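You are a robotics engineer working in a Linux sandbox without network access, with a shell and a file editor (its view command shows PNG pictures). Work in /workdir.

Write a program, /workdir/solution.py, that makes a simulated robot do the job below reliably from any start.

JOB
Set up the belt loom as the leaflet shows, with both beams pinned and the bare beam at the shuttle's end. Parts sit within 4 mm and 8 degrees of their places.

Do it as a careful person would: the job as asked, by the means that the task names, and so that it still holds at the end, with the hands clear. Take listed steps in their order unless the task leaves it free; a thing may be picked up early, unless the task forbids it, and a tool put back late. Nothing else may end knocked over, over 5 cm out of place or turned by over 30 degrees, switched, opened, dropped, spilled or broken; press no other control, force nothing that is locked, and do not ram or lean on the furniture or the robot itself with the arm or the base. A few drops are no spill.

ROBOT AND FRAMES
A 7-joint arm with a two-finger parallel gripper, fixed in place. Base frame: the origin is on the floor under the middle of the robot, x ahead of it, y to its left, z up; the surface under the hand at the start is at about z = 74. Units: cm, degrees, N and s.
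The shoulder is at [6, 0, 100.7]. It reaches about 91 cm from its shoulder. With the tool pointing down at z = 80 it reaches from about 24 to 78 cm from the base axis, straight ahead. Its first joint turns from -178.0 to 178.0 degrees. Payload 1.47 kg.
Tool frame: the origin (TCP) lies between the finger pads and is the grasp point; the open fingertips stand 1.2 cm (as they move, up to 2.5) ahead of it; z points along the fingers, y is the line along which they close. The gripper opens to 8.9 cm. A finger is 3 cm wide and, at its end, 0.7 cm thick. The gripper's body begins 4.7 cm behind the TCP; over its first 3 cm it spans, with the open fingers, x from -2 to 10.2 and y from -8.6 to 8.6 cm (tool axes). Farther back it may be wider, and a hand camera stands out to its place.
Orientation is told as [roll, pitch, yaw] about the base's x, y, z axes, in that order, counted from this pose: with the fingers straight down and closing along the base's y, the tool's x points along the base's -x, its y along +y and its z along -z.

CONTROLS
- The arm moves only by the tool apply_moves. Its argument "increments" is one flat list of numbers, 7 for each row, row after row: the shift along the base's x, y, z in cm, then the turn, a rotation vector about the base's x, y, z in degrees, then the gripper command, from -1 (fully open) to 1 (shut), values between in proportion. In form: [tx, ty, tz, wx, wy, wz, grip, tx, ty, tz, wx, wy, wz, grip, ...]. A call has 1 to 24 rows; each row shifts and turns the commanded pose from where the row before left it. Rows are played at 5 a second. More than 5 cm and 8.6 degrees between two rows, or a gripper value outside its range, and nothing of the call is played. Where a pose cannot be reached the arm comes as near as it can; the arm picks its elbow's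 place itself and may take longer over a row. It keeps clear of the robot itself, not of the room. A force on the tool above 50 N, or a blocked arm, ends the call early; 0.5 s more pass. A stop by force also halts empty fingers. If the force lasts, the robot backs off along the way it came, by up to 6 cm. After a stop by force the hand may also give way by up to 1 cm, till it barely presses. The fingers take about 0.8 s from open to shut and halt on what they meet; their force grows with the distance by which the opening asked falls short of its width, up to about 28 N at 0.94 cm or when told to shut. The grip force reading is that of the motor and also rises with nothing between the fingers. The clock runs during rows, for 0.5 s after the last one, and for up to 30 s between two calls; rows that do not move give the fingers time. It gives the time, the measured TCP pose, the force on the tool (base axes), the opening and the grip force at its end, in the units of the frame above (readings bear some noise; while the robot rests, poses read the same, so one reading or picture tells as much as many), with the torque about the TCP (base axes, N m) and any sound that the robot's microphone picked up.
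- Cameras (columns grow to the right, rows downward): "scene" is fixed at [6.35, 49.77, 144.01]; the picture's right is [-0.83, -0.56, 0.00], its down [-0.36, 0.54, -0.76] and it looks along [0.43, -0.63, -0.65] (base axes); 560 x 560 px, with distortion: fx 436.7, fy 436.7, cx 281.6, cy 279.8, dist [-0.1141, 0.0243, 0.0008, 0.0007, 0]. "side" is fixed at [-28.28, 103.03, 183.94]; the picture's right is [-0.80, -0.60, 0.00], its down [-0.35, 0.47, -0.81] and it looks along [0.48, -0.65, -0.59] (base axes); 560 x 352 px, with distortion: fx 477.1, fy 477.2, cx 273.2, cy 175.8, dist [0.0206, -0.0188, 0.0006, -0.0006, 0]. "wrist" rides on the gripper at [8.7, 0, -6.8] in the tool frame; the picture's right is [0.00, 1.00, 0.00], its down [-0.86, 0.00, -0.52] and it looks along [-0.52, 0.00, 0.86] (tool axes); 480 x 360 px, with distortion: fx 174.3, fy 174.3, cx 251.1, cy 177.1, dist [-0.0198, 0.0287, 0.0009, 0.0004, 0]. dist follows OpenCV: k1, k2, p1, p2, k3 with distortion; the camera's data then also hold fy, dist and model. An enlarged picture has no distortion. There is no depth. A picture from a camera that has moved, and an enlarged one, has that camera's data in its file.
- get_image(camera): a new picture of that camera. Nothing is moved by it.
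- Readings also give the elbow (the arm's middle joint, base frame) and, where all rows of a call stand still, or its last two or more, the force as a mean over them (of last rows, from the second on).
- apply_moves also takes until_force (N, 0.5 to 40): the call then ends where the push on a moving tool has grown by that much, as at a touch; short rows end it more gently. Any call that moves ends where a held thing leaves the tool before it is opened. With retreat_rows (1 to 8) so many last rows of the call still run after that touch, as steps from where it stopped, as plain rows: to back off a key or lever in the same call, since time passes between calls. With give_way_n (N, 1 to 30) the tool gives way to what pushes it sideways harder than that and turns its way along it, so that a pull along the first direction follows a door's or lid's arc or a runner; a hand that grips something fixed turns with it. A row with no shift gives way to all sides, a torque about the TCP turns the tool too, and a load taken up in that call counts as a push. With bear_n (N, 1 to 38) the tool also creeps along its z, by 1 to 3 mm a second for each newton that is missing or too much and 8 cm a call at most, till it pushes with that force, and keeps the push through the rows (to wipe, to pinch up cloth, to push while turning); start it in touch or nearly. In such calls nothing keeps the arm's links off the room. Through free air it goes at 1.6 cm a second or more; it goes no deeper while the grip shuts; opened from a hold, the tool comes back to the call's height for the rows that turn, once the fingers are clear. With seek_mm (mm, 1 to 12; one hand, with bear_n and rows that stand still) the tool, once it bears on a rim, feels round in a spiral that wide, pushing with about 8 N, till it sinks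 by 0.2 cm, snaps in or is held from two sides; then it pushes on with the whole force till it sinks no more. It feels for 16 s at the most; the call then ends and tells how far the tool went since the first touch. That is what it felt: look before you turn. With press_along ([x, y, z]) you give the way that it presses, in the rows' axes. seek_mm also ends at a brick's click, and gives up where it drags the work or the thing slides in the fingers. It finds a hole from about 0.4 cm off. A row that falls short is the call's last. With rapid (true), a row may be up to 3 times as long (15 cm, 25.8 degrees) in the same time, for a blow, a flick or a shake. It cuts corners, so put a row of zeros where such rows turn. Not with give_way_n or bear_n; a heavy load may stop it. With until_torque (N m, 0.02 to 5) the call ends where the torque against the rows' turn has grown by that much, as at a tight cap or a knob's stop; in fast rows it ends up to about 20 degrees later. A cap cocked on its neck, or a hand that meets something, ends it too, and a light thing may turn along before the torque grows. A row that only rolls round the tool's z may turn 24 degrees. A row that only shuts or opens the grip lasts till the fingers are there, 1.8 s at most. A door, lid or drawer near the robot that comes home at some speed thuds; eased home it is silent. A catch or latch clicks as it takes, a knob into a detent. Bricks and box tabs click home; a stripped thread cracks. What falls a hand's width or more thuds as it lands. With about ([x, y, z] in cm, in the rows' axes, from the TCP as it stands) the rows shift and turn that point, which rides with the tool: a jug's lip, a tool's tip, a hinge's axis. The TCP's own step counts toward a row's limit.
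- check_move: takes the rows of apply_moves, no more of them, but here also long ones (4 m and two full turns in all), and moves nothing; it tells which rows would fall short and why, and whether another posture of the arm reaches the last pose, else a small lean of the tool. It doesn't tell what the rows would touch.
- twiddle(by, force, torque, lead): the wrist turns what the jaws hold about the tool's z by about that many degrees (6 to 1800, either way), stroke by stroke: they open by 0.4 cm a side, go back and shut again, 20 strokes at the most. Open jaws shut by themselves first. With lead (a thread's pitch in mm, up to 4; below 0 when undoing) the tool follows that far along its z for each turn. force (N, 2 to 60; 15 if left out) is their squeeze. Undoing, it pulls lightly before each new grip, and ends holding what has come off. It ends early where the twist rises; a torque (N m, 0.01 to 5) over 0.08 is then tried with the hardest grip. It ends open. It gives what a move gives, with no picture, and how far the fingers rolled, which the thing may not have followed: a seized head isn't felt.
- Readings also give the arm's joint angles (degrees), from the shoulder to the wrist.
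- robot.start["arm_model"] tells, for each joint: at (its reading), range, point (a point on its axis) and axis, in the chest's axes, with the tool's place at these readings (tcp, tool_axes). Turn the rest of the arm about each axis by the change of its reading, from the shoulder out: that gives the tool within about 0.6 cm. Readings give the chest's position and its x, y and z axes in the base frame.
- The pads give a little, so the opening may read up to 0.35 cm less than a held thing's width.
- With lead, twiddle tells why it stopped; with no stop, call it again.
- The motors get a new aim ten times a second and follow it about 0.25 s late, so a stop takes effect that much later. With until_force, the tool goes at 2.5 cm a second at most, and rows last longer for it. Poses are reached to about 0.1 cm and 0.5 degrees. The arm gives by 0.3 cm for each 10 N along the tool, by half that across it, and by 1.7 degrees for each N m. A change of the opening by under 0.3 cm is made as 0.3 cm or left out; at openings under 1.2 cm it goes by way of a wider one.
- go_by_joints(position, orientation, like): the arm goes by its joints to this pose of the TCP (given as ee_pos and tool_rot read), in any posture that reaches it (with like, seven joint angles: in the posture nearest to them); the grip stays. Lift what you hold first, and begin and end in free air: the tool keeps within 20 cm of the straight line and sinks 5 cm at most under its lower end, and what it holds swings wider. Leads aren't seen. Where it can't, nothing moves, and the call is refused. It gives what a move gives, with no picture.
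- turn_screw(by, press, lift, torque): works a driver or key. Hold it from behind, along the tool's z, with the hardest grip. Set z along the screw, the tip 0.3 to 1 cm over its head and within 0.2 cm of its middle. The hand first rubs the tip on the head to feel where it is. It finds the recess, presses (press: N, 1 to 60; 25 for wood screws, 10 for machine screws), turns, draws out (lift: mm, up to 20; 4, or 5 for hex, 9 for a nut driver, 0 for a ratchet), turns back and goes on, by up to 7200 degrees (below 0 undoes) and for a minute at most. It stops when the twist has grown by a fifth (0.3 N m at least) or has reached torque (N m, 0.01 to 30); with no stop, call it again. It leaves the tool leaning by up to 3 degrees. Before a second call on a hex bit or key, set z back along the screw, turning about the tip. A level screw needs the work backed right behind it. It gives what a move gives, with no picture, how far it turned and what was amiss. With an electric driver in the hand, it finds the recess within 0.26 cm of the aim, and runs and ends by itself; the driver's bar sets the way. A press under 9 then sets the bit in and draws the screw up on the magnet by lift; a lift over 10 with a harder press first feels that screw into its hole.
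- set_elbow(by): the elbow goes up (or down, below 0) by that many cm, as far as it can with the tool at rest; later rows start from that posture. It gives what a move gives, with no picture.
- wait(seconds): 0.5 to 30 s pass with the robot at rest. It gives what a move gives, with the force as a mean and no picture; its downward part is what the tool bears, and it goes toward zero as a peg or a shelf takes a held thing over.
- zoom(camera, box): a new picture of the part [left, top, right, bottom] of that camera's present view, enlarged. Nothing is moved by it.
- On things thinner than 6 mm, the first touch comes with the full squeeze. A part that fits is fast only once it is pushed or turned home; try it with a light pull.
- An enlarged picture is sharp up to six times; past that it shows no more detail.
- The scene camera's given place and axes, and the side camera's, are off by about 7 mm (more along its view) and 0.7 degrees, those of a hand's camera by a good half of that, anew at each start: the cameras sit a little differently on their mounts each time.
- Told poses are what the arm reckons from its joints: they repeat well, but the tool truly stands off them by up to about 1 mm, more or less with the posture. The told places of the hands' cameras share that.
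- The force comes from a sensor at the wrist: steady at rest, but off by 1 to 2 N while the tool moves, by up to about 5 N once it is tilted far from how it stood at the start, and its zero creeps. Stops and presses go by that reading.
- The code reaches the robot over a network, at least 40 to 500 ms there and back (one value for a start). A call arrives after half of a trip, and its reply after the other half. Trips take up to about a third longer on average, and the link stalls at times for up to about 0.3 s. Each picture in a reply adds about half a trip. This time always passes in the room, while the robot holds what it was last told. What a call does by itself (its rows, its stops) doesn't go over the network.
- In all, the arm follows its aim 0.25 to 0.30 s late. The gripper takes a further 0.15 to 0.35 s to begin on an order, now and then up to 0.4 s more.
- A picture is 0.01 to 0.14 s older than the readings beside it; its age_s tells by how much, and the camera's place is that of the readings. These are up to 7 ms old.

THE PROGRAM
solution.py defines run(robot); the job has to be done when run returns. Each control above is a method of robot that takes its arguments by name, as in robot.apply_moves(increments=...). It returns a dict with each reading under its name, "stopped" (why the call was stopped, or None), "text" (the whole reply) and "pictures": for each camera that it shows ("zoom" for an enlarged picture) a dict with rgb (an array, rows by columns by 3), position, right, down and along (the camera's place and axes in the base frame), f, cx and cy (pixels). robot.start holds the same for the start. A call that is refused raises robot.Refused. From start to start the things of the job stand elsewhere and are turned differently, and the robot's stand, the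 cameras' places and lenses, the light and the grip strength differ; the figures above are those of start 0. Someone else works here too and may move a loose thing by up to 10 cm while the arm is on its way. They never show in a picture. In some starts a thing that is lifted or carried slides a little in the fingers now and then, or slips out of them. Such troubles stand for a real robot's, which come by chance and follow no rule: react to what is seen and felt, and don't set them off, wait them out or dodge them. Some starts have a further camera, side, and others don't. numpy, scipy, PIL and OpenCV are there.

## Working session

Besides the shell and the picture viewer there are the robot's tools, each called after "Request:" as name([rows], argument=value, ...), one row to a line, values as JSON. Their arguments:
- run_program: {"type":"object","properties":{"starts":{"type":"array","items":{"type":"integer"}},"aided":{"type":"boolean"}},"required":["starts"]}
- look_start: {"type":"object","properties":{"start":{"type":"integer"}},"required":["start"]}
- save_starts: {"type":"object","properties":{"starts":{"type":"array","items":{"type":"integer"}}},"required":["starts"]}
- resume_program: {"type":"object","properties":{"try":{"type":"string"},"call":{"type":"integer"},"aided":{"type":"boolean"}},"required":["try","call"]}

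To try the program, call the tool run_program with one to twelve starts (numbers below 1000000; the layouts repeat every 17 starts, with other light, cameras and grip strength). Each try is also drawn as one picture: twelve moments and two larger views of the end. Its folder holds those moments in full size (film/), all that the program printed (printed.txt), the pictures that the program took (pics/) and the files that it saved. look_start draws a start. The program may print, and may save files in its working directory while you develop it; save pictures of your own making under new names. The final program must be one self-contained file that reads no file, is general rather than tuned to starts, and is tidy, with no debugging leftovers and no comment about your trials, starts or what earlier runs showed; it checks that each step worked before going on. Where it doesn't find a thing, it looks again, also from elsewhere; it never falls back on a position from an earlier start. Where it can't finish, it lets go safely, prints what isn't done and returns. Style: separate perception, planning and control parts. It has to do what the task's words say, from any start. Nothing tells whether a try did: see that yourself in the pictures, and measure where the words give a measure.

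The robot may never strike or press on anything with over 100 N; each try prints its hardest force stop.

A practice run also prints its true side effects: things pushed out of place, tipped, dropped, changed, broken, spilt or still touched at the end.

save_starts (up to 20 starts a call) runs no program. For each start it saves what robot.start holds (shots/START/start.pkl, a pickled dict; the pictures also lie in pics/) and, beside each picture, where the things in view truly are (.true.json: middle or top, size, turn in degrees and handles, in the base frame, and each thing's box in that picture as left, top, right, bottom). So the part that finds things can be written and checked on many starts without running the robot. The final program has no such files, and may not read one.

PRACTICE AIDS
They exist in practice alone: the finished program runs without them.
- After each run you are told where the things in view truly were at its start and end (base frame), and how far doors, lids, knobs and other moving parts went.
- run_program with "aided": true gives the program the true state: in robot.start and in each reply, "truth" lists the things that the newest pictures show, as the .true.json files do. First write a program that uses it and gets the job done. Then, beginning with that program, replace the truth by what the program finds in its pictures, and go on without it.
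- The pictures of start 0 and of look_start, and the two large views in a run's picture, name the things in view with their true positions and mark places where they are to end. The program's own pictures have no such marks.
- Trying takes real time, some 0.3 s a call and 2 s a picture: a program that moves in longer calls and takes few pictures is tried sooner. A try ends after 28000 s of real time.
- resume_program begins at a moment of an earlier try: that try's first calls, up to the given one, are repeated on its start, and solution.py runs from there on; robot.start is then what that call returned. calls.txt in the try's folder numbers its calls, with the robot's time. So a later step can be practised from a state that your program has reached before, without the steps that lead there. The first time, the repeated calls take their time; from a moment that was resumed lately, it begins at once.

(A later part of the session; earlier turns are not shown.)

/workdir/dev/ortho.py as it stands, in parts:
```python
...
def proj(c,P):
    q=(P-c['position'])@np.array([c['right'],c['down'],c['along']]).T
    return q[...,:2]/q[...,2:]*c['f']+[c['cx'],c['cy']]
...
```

View /tmp/a.png

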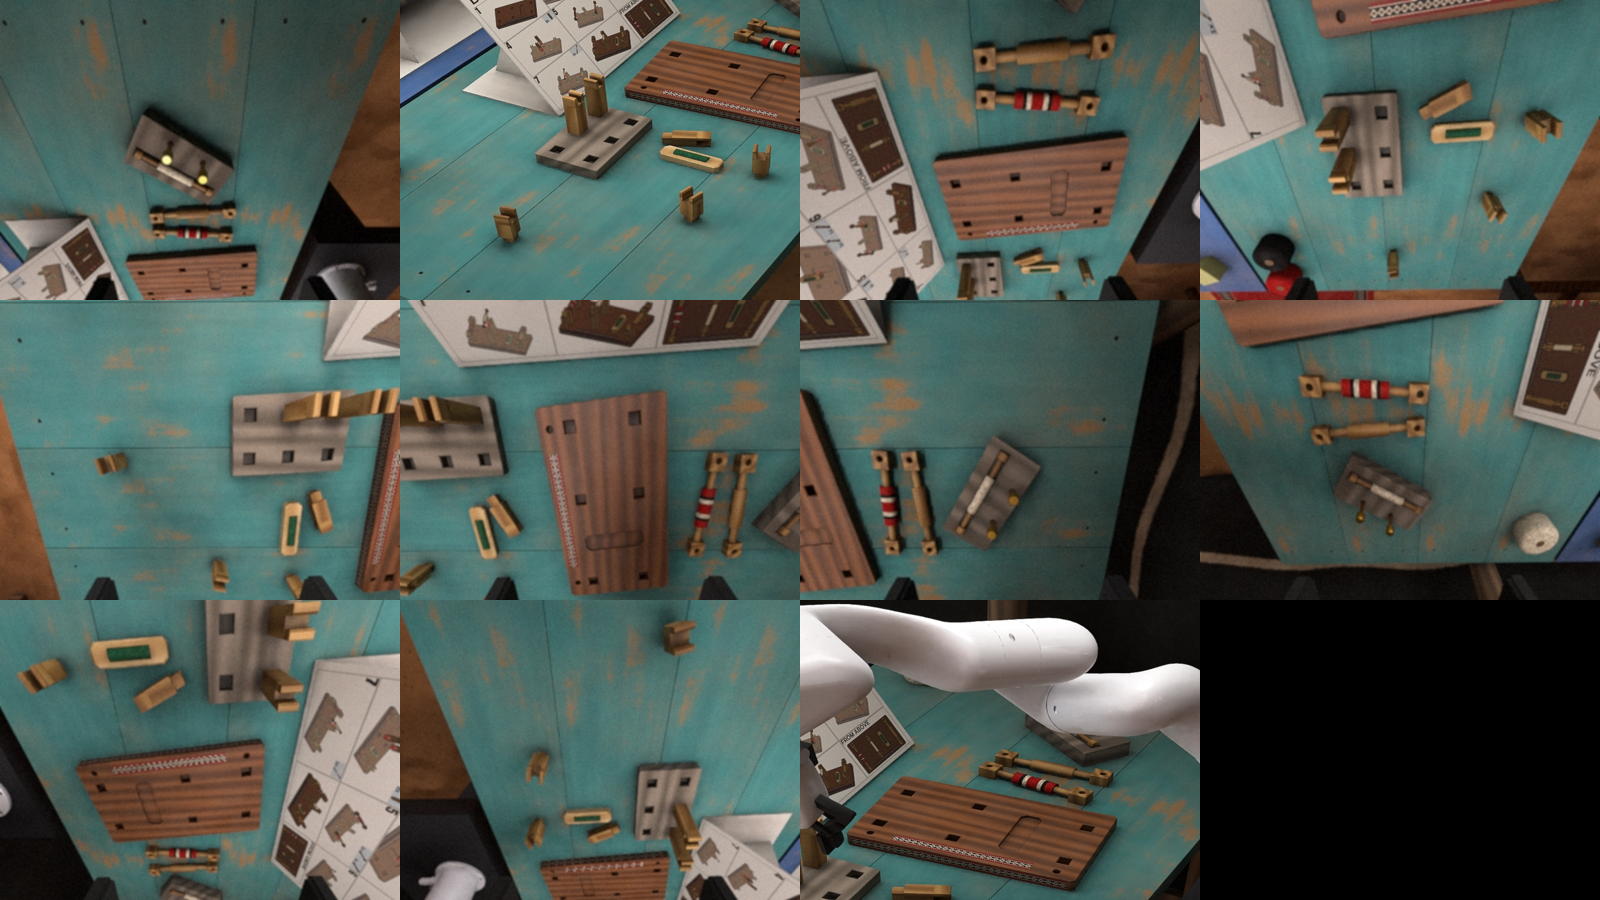

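```bash
cd /workdir && mkdir -p src && cat > src/00_head.py <<'EOF'
"""Sets up the belt loom in the leaflet's order.

Units are centimetres, degrees and newtons; a pose is a 4 x 4 matrix. The file has five parts:
geometry, the kit (shapes and places), perception, planning and control.
"""
import itertools
from collections import namedtuple

import cv2
import numpy as np
from scipy import ndimage
from scipy.spatial.transform import Rotation


# ======================================================================================
# Geometry
# ======================================================================================

UP = np.array([0.0, 0.0, 1.0])


def frame(at=(0, 0, 0), turn=(0, 0, 0)):
    """The pose at a point, turned by a rotation vector."""
    pose = np.eye(4)
    pose[:3, :3] = cv2.Rodrigues(np.radians(np.array(turn, float)))[0]
    pose[:3, 3] = at
    return pose


def yawed(angle):
    return frame(turn=(0, 0, angle))


def raised(pose, height):
    return frame((0, 0, height)) @ pose


def nudged(pose, step):
    """The pose shifted by step[:3] and turned about its own origin by step[3:]."""
    moved = frame(turn=step[3:]) @ pose
    moved[:3, 3] = pose[:3, 3] + step[:3]
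    return moved


def difference(pose, other):
    """The step that nudges other onto pose."""
    turn = Rotation.from_matrix(pose[:3, :3] @ other[:3, :3].T).as_rotvec(degrees=True)
    return np.r_[pose[:3, 3] - other[:3, 3], turn]


def inverse(pose):
    back = np.eye(4)
    back[:3, :3] = pose[:3, :3].T
    back[:3, 3] = -pose[:3, 3] @ pose[:3, :3]
    return back


def carry(pose, points):
    return points @ pose[:3, :3].T + pose[:3, 3]


def length(vectors):
    return np.sqrt(np.einsum('...i,...i', vectors, vectors))


def unit(vectors):
    return vectors / np.maximum(length(vectors), 1e-12)[..., None]


def angle_between(a, b):
    return np.degrees(np.arccos(np.clip(unit(a) @ unit(b), -1, 1)))


def rectangle(half_x, half_y, cut=0.0):
    if cut:
        half = [[half_x - cut, -half_y], [half_x, cut - half_y],
                [half_x, half_y - cut], [half_x - cut, half_y]]
    else:
        half = [[half_x, -half_y], [half_x, half_y]]
    return np.vstack([half, np.negative(half)]).astype(float)


def circle(radius):
    angles = np.linspace(0, 2 * np.pi, 24, endpoint=False)
    return 1.003 * radius * np.c_[np.cos(angles), np.sin(angles)]


class Solid:
    """A convex solid lofted through outlines, given as (height, outline) from bottom to top.

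    Without a material it stands for the chamfered mouth of a hole, which only shows its rims.
    """

    def __init__(self, material, outlines, pose=np.eye(4)):
        self.material = material
        rings = np.array([carry(pose, np.c_[ring, np.full(len(ring), z)]) for z, ring in outlines])
        self.rings = rings
        self.corners = rings.reshape(-1, 3)
        following = np.roll(rings, -1, axis=1)
        sides = unit(np.cross(following[:-1] - rings[:-1], rings[1:] - rings[:-1]))
        cap = np.broadcast_to(pose[:3, 2], (1,) + rings.shape[1:])
        if material is None:
            faces = np.concatenate([-sides, cap])
            edges = [[rings], [following], [faces], [faces]]
        else:
            faces = np.concatenate([-cap, sides, cap])
            edges = [[rings, rings[:-1]], [following, rings[1:]],
                     [faces[:-1], sides], [faces[1:], np.roll(sides, 1, axis=1)]]
        self.edges = [np.concatenate(column).reshape(-1, 3) for column in edges]
        self.normals = np.vstack([sides.reshape(-1, 3), -pose[:3, 2], pose[:3, 2]])
        anchors = np.vstack([rings[:-1].reshape(-1, 3), rings[0, 0], rings[-1, 0]])
        self.offsets = np.sum(self.normals * anchors, axis=1)
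        self.centre = self.corners.mean(axis=0)
        self.radius = length(self.corners - self.centre).max()

    def hides(self, points, eye, skin=0.03):
        """Which of the points lie in the solid or behind it, as seen from the eye."""
        hidden = length(np.cross(unit(points - eye), self.centre - eye)) < self.radius
        if hidden.any():
            start = points[hidden] @ self.normals.T - self.offsets + skin
            end = self.normals @ eye - self.offsets + skin
            with np.errstate(all='ignore'):
                crossing = start / (start - end)
            enters = np.where(start > 0, np.where(end > 0, 2, crossing), 0).max(axis=1)
            leaves = np.where((start <= 0) & (end > 0), crossing, 1).min(axis=1)
            hidden[hidden] = enters < leaves
        return hidden

    def gap(self, points):
        """How far outside the solid each point lies at the least."""
        return (points @ self.normals.T - self.offsets).max(axis=1)

    def skin(self, spacing):
        """Points spread over the surface."""
        def divided(start, end):
            count = int(np.ceil(length(end - start).max() / spacing))
            return np.linspace(start, end, count + 1)

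        ends = [np.broadcast_to(ring.mean(axis=0), ring.shape) for ring in self.rings[[0, -1]]]
        rings = [ends[0], *self.rings, ends[1]]
        points = np.vstack([divided(ring, np.roll(ring, -1, axis=0)).reshape(-1, 3)
                            for lower, upper in zip(rings, rings[1:])
                            for ring in divided(lower, upper)])
        points = np.vstack([self.corners, points])
        cells = np.round(points / spacing).astype(int)
        return points[np.unique(cells, axis=0, return_index=True)[1]]


def box(material, x, y, z, pose=np.eye(4)):
    """A box between the given limits."""
    outline = rectangle(abs(x[1] - x[0]) / 2, abs(y[1] - y[0]) / 2) + [np.mean(x), np.mean(y)]
    return Solid(material, [(min(z), outline), (max(z), outline)], pose)


def slab(material, half_x, half_y, half_z, cut=0.0, chamfer=0.1, at=(0, 0, 0)):
    """A block with a chamfered top and, if wanted, cut corners."""
    full = rectangle(half_x, half_y, cut)
    top = rectangle(half_x - chamfer, half_y - chamfer, cut and cut - 0.586 * chamfer)
    return Solid(material, [(-half_z, full), (half_z - chamfer, full), (half_z, top)], frame(at))


def roller(material, radius, start, end, chamfer=0.0, height=0.0):
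    """A cylinder along y."""
    start, end = sorted((start, end))
    rings = [(start + chamfer, circle(radius)), (end - chamfer, circle(radius))]
    if chamfer:
        rings = [(start, circle(radius - chamfer)), *rings, (end, circle(radius - chamfer))]
    return Solid(material, rings, frame((0, 0, height), (-90, 0, 0)))


def mouth(throat, rim, at, depth=0.12):
    return Solid(None, [(-depth, throat), (0, rim)], frame(at))


class Shape:
    """A union of convex solids, with points sampled along their edges."""

    def __init__(self, solids, spacing=0.15):
        self.solids = [solid for solid in solids if solid.material is not None]
        self.corners = np.vstack([solid.corners for solid in self.solids])
        self.radius = length(self.corners).max()
        start, end, left, right = map(np.vstack, zip(*(solid.edges for solid in solids)))
        counts = np.maximum(1, np.round(length(end - start) / spacing).astype(int))
        edge = np.repeat(np.arange(len(start)), counts)
        share = np.concatenate([(np.arange(count) + 0.5) / count for count in counts])
        self.points = start[edge] + share[:, None] * (end - start)[edge]
        self.spans = ((end - start) / counts[:, None])[edge]
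        self.faces = left[edge], right[edge]
        self.on_rim = np.all(left == right, axis=1)[edge]
        self.crease = np.sqrt(np.clip(1 - np.sum(left * right, axis=1), 0, 1))[edge]
        self.crease[self.on_rim] = 1

    def hides(self, points, eye):
        hidden = np.zeros(len(points), bool)
        for solid in self.solids:
            hidden[~hidden] = solid.hides(points[~hidden], eye)
        return hidden

    def gap(self, points):
        return np.min([solid.gap(points) for solid in self.solids], axis=0)

    def edges_seen_from(self, eye):
        """The edge points that show from the eye, and how plainly each should show (0 to 1)."""
        towards = unit(eye - self.points)
        left, right = (np.sum(towards * normals, axis=1) > 0 for normals in self.faces)
        plainness = np.where(left != right, 1.0, left * self.crease * (self.crease > 0.25))
        seen = np.flatnonzero(plainness)
        lifted = self.points[seen] + 0.6 * self.on_rim[seen, None] * towards[seen]
        seen = seen[~self.hides(lifted, eye)]
        return seen, plainness[seen]


EOF
cat > dev/kit0.py <<'EOF'
PAINT,WEAR,OAK,WALNUT,STONE,WHITE,RED,GREEN,BRASS,BLACK,MAPLE=range(11)
def post(h):
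    t=h/2; prong=[(t-2.2,rectangle(.29,1.1)),(t-.3,rectangle(.29,1.1)),(t,rectangle(.15,1.1))]
    return [box(OAK,(-.8,.8),(-.8,.8),(-t,1.6-t)),box(OAK,(-1.24,1.24),(-1.1,1.1),(1.6-t,t-2.2))]+[Solid(OAK,prong,frame((x,0,0))) for x in(-.95,.95)]
def beam(dr):
    S=list(dr)
    for s in(-1,1): S+=[roller(OAK,.6,s*3.4,s*6.2),slab(OAK,1.2,1.4,1.2,at=(0,s*7.6,0)),mouth(circle(.45),circle(.6),(0,s*7.8,1.2),.15)]
    return S
K={'short post':post(7.6),'tall post':post(11.6),'bare beam':beam([roller(OAK,1.04,-3.4,3.4,.15)]),
'red warp beam':beam([roller(RED,1.12,-.9,.9)]+[roller(m,1.12,s*a,s*b) for s in(-1,1) for m,a,b in((WHITE,.9,1.55),(BLACK,1.55,2.15),(RED,2.15,3.4))]),
'weaving shuttle':[slab(MAPLE,1.4,5,.9,.6,.2,(0,0,-.26)),roller(GREEN,.8,-2.8,2.8,height=.37)],
'heddle rod':[roller(WHITE,.72,-3.2,3.2)]+[r for s in(-1,1) for r in(roller(OAK,.4,s*3.2,s*6.2),roller(OAK,.72,s*6.2,s*7.3,.15))],
'brass pin':[Solid(BRASS,[(-4.3,circle(.2)),(-3.9,circle(.4)),(2.5,circle(.4))]),Solid(BRASS,[(2.5,circle(.8)),(3.9,circle(.8)),(4.3,circle(.6))])],
'loom base':[slab(WALNUT,16.5,9.5,1.3,.5)],'post rack':[slab(STONE,8.5,5.5,1.3,.2)],'pin rack':[slab(STONE,4.25,8.5,1.8,.2)]}
K={k:Shape(v) for k,v in K.items()}
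EOF
cat > dev/colours.py <<'EOF'
exec(open('/workdir/src/00_head.py').read()); exec(open('/workdir/dev/kit0.py').read())
import pickle,glob,sys
sys.path.insert(0,'/workdir/dev'); from ortho import proj
F={m:[] for m in range(11)}
def feat(rgb):
    l=np.log(cv2.GaussianBlur(rgb.astype('f4'),(0,0),1)+4); return np.dstack([l[...,0]-l[...,1],l[...,1]-l[...,2],l[...,1]])
for f in sorted(glob.glob('/workdir/runs/006_*/d3.pkl')):
    d=pickle.load(open(f,'rb')); th={(t['name'],tuple(t['centre'])):t for s in d for t in s['truth']}.values(); out=[]
    for s in d:
        c=s['pic']; ft=feat(c['rgb']); teal=(ft[...,0]<-.2)&(abs(ft[...,1])<.25)&(ft[...,2]>3.6); ref=np.median(ft[teal],0); out.append(ref)
        if s['cam']=='scene': continue
        lab=np.full(ft.shape[:2],255,'u1'); items=[]
        for t in th:
            if t['name'] in K and not t['tilt']:
                for so in K[t['name']].solids:
                    P=carry(frame(t['centre'],(0,0,t['yaw'])),so.corners); items.append((P[:,2].max(),so.material,P))
        for _,m,P in sorted(items,key=lambda i:i[0]):
            if ((P-c['position'])@c['along']).min()>1: cv2.fillConvexPoly(lab,cv2.convexHull(proj(c,P).astype('i4')),m)
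        for m in range(2,11): F[m].append(ft[cv2.erode((lab==m).astype('u1'),np.ones((7,7) if m not in(WHITE,BLACK) else (4,4)))>0]-ref)
        tb=ndimage.binary_fill_holes(teal)&(cv2.erode((lab==255).astype('u1'),np.ones((15,15)))>0)
        if not any(t['tilt'] for t in th): F[0].append((ft[tb]-ref)[::3])
    out=np.array(out); print(f[-14:-7],'wrist',np.delete(out,[1,10],0).mean(0).round(2),np.delete(out,[1,10],0).std(0).round(2),'scene',out[[1,10]].round(2).tolist())
col={0:(0,255,255),OAK:(255,160,0),WALNUT:(255,60,160),STONE:(150,150,150),WHITE:(255,255,255),RED:(255,0,0),GREEN:(0,255,0),BRASS:(255,255,0),MAPLE:(80,80,255)}
im=np.zeros((600,1600,3),'u1')
for m,c in col.items():
    X=np.vstack(F[m]); print(m,len(X),np.percentile(X,[10,50,90],axis=0).T.round(2).tolist()); X=X[np.random.permutation(len(X))[:200000 if m==0 else 5000]]
    im[np.clip((400-X[:,1]*350).astype(int),0,599),np.clip((120+X[:,0]*350).astype(int),0,799)]=c
    im[np.clip((150-X[:,2]*200).astype(int),0,599),800+np.clip((120+X[:,0]*350).astype(int),0,799)]=c
cv2.imwrite('/tmp/a.png',im[...,::-1])
EOF
python3 dev/colours.py | sed -E 's/([0-9]\.[0-9]{2})[0-9]+/\1/g'
```

```text
_start1 wrist [-0.38  0.1   4.83] [0.04 0.01 0.14] scene [[-0.41, 0.09, 4.98], [-0.34, 0.10, 4.38]]
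start19 wrist [-0.37  0.1   4.68] [0.03 0.01 0.05] scene [[-0.41, 0.05, 4.69], [-0.36, 0.07, 4.57]]
start20 wrist [-0.41  0.01  4.72] [0.05 0.01 0.09] scene [[-0.43, 0.03, 4.98], [-0.36, 0.05, 4.73]]
start24 wrist [-0.61 -0.05  4.58] [0.02 0.01 0.1 ] scene [[-0.46, 0.02, 4.80], [-0.43, 0.01, 4.59]]
start26 wrist [-0.44  0.05  4.67] [0.03 0.01 0.09] scene [[-0.44, 0.05, 4.65], [-0.38, 0.07, 4.5]]
start27 wrist [-0.4   0.15  4.49] [0.04 0.01 0.08] scene [[-0.40, 0.12, 4.76], [-0.37, 0.14, 4.53]]
start30 wrist [-0.35  0.12  4.74] [0.03 0.01 0.11] scene [[-0.41, 0.09, 4.80], [-0.40, 0.10, 4.76]]
start31 wrist [-0.38  0.05  4.7 ] [0.04 0.01 0.12] scene [[-0.43, 0.05, 4.88], [-0.40, 0.05, 4.61]]
start32 wrist [-0.36  0.1   4.71] [0.04 0.01 0.1 ] scene [[-0.34, 0.12, 4.98], [-0.31, 0.14, 4.73]]
start33 wrist [-0.42  0.06  4.78] [0.05 0.01 0.1 ] scene [[-0.40, 0.03, 4.98], [-0.37, 0.05, 4.82]]
0 1700394 [[-0.09, 0.0, 0.14], [-0.02, 0.0, 0.03], [-0.23, 0.01, 0.2]]
2 265872 [[0.54, 0.7, 0.79], [0.22, 0.42, 0.58], [-1.05, -0.45, 0.09]]
3 1428616 [[0.68, 0.77, 0.88], [0.1, 0.19, 0.31], [-0.69, -0.29, -0.03]]
4 509823 [[0.47, 0.56, 0.59], [0.06, 0.08, 0.1], [-0.72, -0.21, 0.03]]
5 16175 [[0.44, 0.48, 0.56], [0.07, 0.09, 0.12], [-0.62, 0.26, 0.58]]
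6 9294 [[0.71, 1.75, 2.06], [-0.01, 0.05, 0.17], [-1.75, -1.24, -0.48]]
7 9007 [[-0.32, -0.14, 0.56], [0.3, 0.35, 0.42], [-0.72, -0.51, -0.12]]
8 5712 [[0.41, 0.58, 0.72], [0.08, 0.71, 1.07], [-0.87, -0.33, 0.53]]
10 12256 [[0.51, 0.66, 0.72], [0.23, 0.33, 0.38], [-0.31, 0.09, 0.26]]
```

View /tmp/a.png

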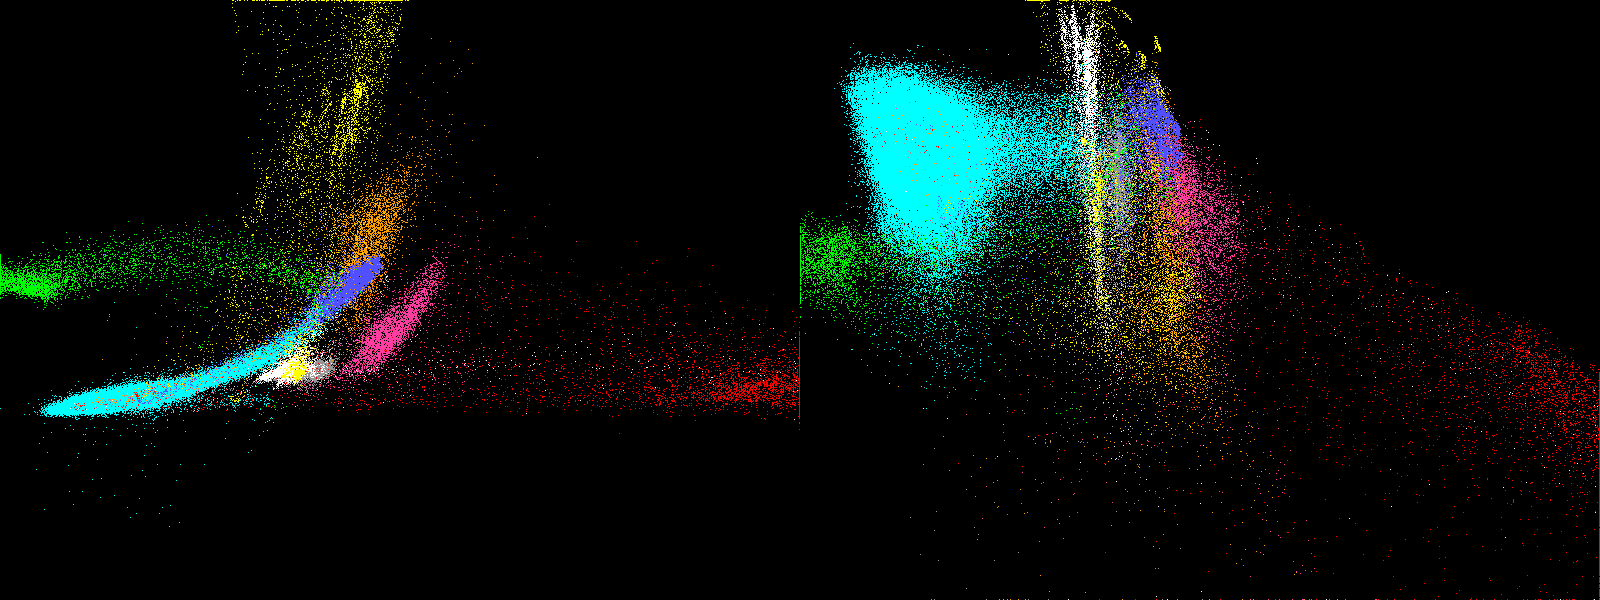

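```bash
cd /workdir && ls -la . dev src runs && cat src/00_head.py
```

```text
.:
total 48
drwxr-xr-x  8 agent agent 4096 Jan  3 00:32 .
drwxr-xr-x 22 root  root  4096 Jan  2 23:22 ..
drwxr-xr-x  2 agent agent 4096 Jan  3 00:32 dev
-rw-r--r--  1 agent agent  757 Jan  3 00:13 mont.py
drwxr-xr-x  2 agent agent 4096 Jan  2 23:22 pics
drwxr-xr-x 16 agent agent 4096 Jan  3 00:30 runs
drwxr-xr-x 19 agent agent 4096 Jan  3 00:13 shots
-rw-r--r--  1 agent agent 4129 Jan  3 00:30 solution.py
drwxr-xr-x  2 agent agent 4096 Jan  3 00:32 src
drwxr-xr-x  3 agent agent 4096 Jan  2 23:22 start0

dev:
total 48
drwxr-xr-x 2 agent agent 4096 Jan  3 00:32 .
drwxr-xr-x 8 agent agent 4096 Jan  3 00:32 ..
-rw-r--r-- 1 agent agent 2677 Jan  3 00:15 base.py
-rw-r--r-- 1 agent agent 2262 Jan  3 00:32 colours.py
-rw-r--r-- 1 agent agent 1554 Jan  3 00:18 fit_base.py
-rw-r--r-- 1 agent agent 1804 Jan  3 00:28 fit_cal.py
-rw-r--r-- 1 agent agent 4967 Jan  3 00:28 fit_parts.py
-rw-r--r-- 1 agent agent 1300 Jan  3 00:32 kit0.py
-rw-r--r-- 1 agent agent 6037 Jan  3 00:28 m0.py
-rw-r--r-- 1 agent agent 1022 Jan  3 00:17 ortho.py

runs:
total 64
drwxr-xr-x 16 agent agent 4096 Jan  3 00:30 .
drwxr-xr-x  8 agent agent 4096 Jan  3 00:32 ..
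drwxr-xr-x  4 agent agent 4096 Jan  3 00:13 002_start0
drwxr-xr-x  4 agent agent 4096 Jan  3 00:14 003_start0
drwxr-xr-x  4 agent agent 4096 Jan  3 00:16 004_start0
drwxr-xr-x  4 agent agent 4096 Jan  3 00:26 005_start0
drwxr-xr-x  4 agent agent 4096 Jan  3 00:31 006_start1
drwxr-xr-x  4 agent agent 4096 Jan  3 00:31 006_start19
drwxr-xr-x  4 agent agent 4096 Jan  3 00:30 006_start20
drwxr-xr-x  4 agent agent 4096 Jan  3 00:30 006_start24
drwxr-xr-x  4 agent agent 4096 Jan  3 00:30 006_start26
drwxr-xr-x  4 agent agent 4096 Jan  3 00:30 006_start27
drwxr-xr-x  4 agent agent 4096 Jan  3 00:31 006_start30
drwxr-xr-x  4 agent agent 4096 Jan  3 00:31 006_start31
drwxr-xr-x  4 agent agent 4096 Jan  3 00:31 006_start32
drwxr-xr-x  4 agent agent 4096 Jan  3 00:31 006_start33

src:
total 20
drwxr-xr-x 2 agent agent 4096 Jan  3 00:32 .
drwxr-xr-x 8 agent agent 4096 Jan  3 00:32 ..
-rw-r--r-- 1 agent agent 8441 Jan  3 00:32 00_head.py
"""Sets up the belt loom in the leaflet's order.

Units are centimetres, degrees and newtons; a pose is a 4 x 4 matrix. The file has five parts:
geometry, the kit (shapes and places), perception, planning and control.
"""
import itertools
from collections import namedtuple

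import cv2
import numpy as np
from scipy import ndimage
from scipy.spatial.transform import Rotation


# ======================================================================================
# Geometry
# ======================================================================================

UP = np.array([0.0, 0.0, 1.0])


def frame(at=(0, 0, 0), turn=(0, 0, 0)):
    """The pose at a point, turned by a rotation vector."""
    pose = np.eye(4)
    pose[:3, :3] = cv2.Rodrigues(np.radians(np.array(turn, float)))[0]
    pose[:3, 3] = at
    return pose


def yawed(angle):
    return frame(turn=(0, 0, angle))


def raised(pose, height):
    return frame((0, 0, height)) @ pose


def nudged(pose, step):
    """The pose shifted by step[:3] and turned about its own origin by step[3:]."""
    moved = frame(turn=step[3:]) @ pose
    moved[:3, 3] = pose[:3, 3] + step[:3]
    return moved


def difference(pose, other):
    """The step that nudges other onto pose."""
    turn = Rotation.from_matrix(pose[:3, :3] @ other[:3, :3].T).as_rotvec(degrees=True)
    return np.r_[pose[:3, 3] - other[:3, 3], turn]


def inverse(pose):
    back = np.eye(4)
    back[:3, :3] = pose[:3, :3].T
    back[:3, 3] = -pose[:3, 3] @ pose[:3, :3]
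    return back


def carry(pose, points):
    return points @ pose[:3, :3].T + pose[:3, 3]


def length(vectors):
    return np.sqrt(np.einsum('...i,...i', vectors, vectors))


def unit(vectors):
    return vectors / np.maximum(length(vectors), 1e-12)[..., None]


def angle_between(a, b):
    return np.degrees(np.arccos(np.clip(unit(a) @ unit(b), -1, 1)))


def rectangle(half_x, half_y, cut=0.0):
    if cut:
        half = [[half_x - cut, -half_y], [half_x, cut - half_y],
                [half_x, half_y - cut], [half_x - cut, half_y]]
    else:
        half = [[half_x, -half_y], [half_x, half_y]]
    return np.vstack([half, np.negative(half)]).astype(float)


def circle(radius):
    angles = np.linspace(0, 2 * np.pi, 24, endpoint=False)
    return 1.003 * radius * np.c_[np.cos(angles), np.sin(angles)]


class Solid:
    """A convex solid lofted through outlines, given as (height, outline) from bottom to top.

    Without a material it stands for the chamfered mouth of a hole, which only shows its rims.
    """

    def __init__(self, material, outlines, pose=np.eye(4)):
        self.material = material
        rings = np.array([carry(pose, np.c_[ring, np.full(len(ring), z)]) for z, ring in outlines])
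        self.rings = rings
        self.corners = rings.reshape(-1, 3)
        following = np.roll(rings, -1, axis=1)
        sides = unit(np.cross(following[:-1] - rings[:-1], rings[1:] - rings[:-1]))
        cap = np.broadcast_to(pose[:3, 2], (1,) + rings.shape[1:])
        if material is None:
            faces = np.concatenate([-sides, cap])
            edges = [[rings], [following], [faces], [faces]]
        else:
            faces = np.concatenate([-cap, sides, cap])
            edges = [[rings, rings[:-1]], [following, rings[1:]],
                     [faces[:-1], sides], [faces[1:], np.roll(sides, 1, axis=1)]]
        self.edges = [np.concatenate(column).reshape(-1, 3) for column in edges]
        self.normals = np.vstack([sides.reshape(-1, 3), -pose[:3, 2], pose[:3, 2]])
        anchors = np.vstack([rings[:-1].reshape(-1, 3), rings[0, 0], rings[-1, 0]])
        self.offsets = np.sum(self.normals * anchors, axis=1)
        self.centre = self.corners.mean(axis=0)
        self.radius = length(self.corners - self.centre).max()

    def hides(self, points, eye, skin=0.03):
        """Which of the points lie in the solid or behind it, as seen from the eye."""
        hidden = length(np.cross(unit(points - eye), self.centre - eye)) < self.radius
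        if hidden.any():
            start = points[hidden] @ self.normals.T - self.offsets + skin
            end = self.normals @ eye - self.offsets + skin
            with np.errstate(all='ignore'):
                crossing = start / (start - end)
            enters = np.where(start > 0, np.where(end > 0, 2, crossing), 0).max(axis=1)
            leaves = np.where((start <= 0) & (end > 0), crossing, 1).min(axis=1)
            hidden[hidden] = enters < leaves
        return hidden

    def gap(self, points):
        """How far outside the solid each point lies at the least."""
        return (points @ self.normals.T - self.offsets).max(axis=1)

    def skin(self, spacing):
        """Points spread over the surface."""
        def divided(start, end):
            count = int(np.ceil(length(end - start).max() / spacing))
            return np.linspace(start, end, count + 1)

        ends = [np.broadcast_to(ring.mean(axis=0), ring.shape) for ring in self.rings[[0, -1]]]
        rings = [ends[0], *self.rings, ends[1]]
        points = np.vstack([divided(ring, np.roll(ring, -1, axis=0)).reshape(-1, 3)
                            for lower, upper in zip(rings, rings[1:])
                            for ring in divided(lower, upper)])
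        points = np.vstack([self.corners, points])
        cells = np.round(points / spacing).astype(int)
        return points[np.unique(cells, axis=0, return_index=True)[1]]


def box(material, x, y, z, pose=np.eye(4)):
    """A box between the given limits."""
    outline = rectangle(abs(x[1] - x[0]) / 2, abs(y[1] - y[0]) / 2) + [np.mean(x), np.mean(y)]
    return Solid(material, [(min(z), outline), (max(z), outline)], pose)


def slab(material, half_x, half_y, half_z, cut=0.0, chamfer=0.1, at=(0, 0, 0)):
    """A block with a chamfered top and, if wanted, cut corners."""
    full = rectangle(half_x, half_y, cut)
    top = rectangle(half_x - chamfer, half_y - chamfer, cut and cut - 0.586 * chamfer)
    return Solid(material, [(-half_z, full), (half_z - chamfer, full), (half_z, top)], frame(at))


def roller(material, radius, start, end, chamfer=0.0, height=0.0):
    """A cylinder along y."""
    start, end = sorted((start, end))
    rings = [(start + chamfer, circle(radius)), (end - chamfer, circle(radius))]
    if chamfer:
        rings = [(start, circle(radius - chamfer)), *rings, (end, circle(radius - chamfer))]
    return Solid(material, rings, frame((0, 0, height), (-90, 0, 0)))


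def mouth(throat, rim, at, depth=0.12):
    return Solid(None, [(-depth, throat), (0, rim)], frame(at))


class Shape:
    """A union of convex solids, with points sampled along their edges."""

    def __init__(self, solids, spacing=0.15):
        self.solids = [solid for solid in solids if solid.material is not None]
        self.corners = np.vstack([solid.corners for solid in self.solids])
        self.radius = length(self.corners).max()
        start, end, left, right = map(np.vstack, zip(*(solid.edges for solid in solids)))
        counts = np.maximum(1, np.round(length(end - start) / spacing).astype(int))
        edge = np.repeat(np.arange(len(start)), counts)
        share = np.concatenate([(np.arange(count) + 0.5) / count for count in counts])
        self.points = start[edge] + share[:, None] * (end - start)[edge]
        self.spans = ((end - start) / counts[:, None])[edge]
        self.faces = left[edge], right[edge]
        self.on_rim = np.all(left == right, axis=1)[edge]
        self.crease = np.sqrt(np.clip(1 - np.sum(left * right, axis=1), 0, 1))[edge]
        self.crease[self.on_rim] = 1

    def hides(self, points, eye):
        hidden = np.zeros(len(points), bool)
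        for solid in self.solids:
            hidden[~hidden] = solid.hides(points[~hidden], eye)
        return hidden

    def gap(self, points):
        return np.min([solid.gap(points) for solid in self.solids], axis=0)

    def edges_seen_from(self, eye):
        """The edge points that show from the eye, and how plainly each should show (0 to 1)."""
        towards = unit(eye - self.points)
        left, right = (np.sum(towards * normals, axis=1) > 0 for normals in self.faces)
        plainness = np.where(left != right, 1.0, left * self.crease * (self.crease > 0.25))
        seen = np.flatnonzero(plainness)
        lifted = self.points[seen] + 0.6 * self.on_rim[seen, None] * towards[seen]
        seen = seen[~self.hides(lifted, eye)]
        return seen, plainness[seen]
```

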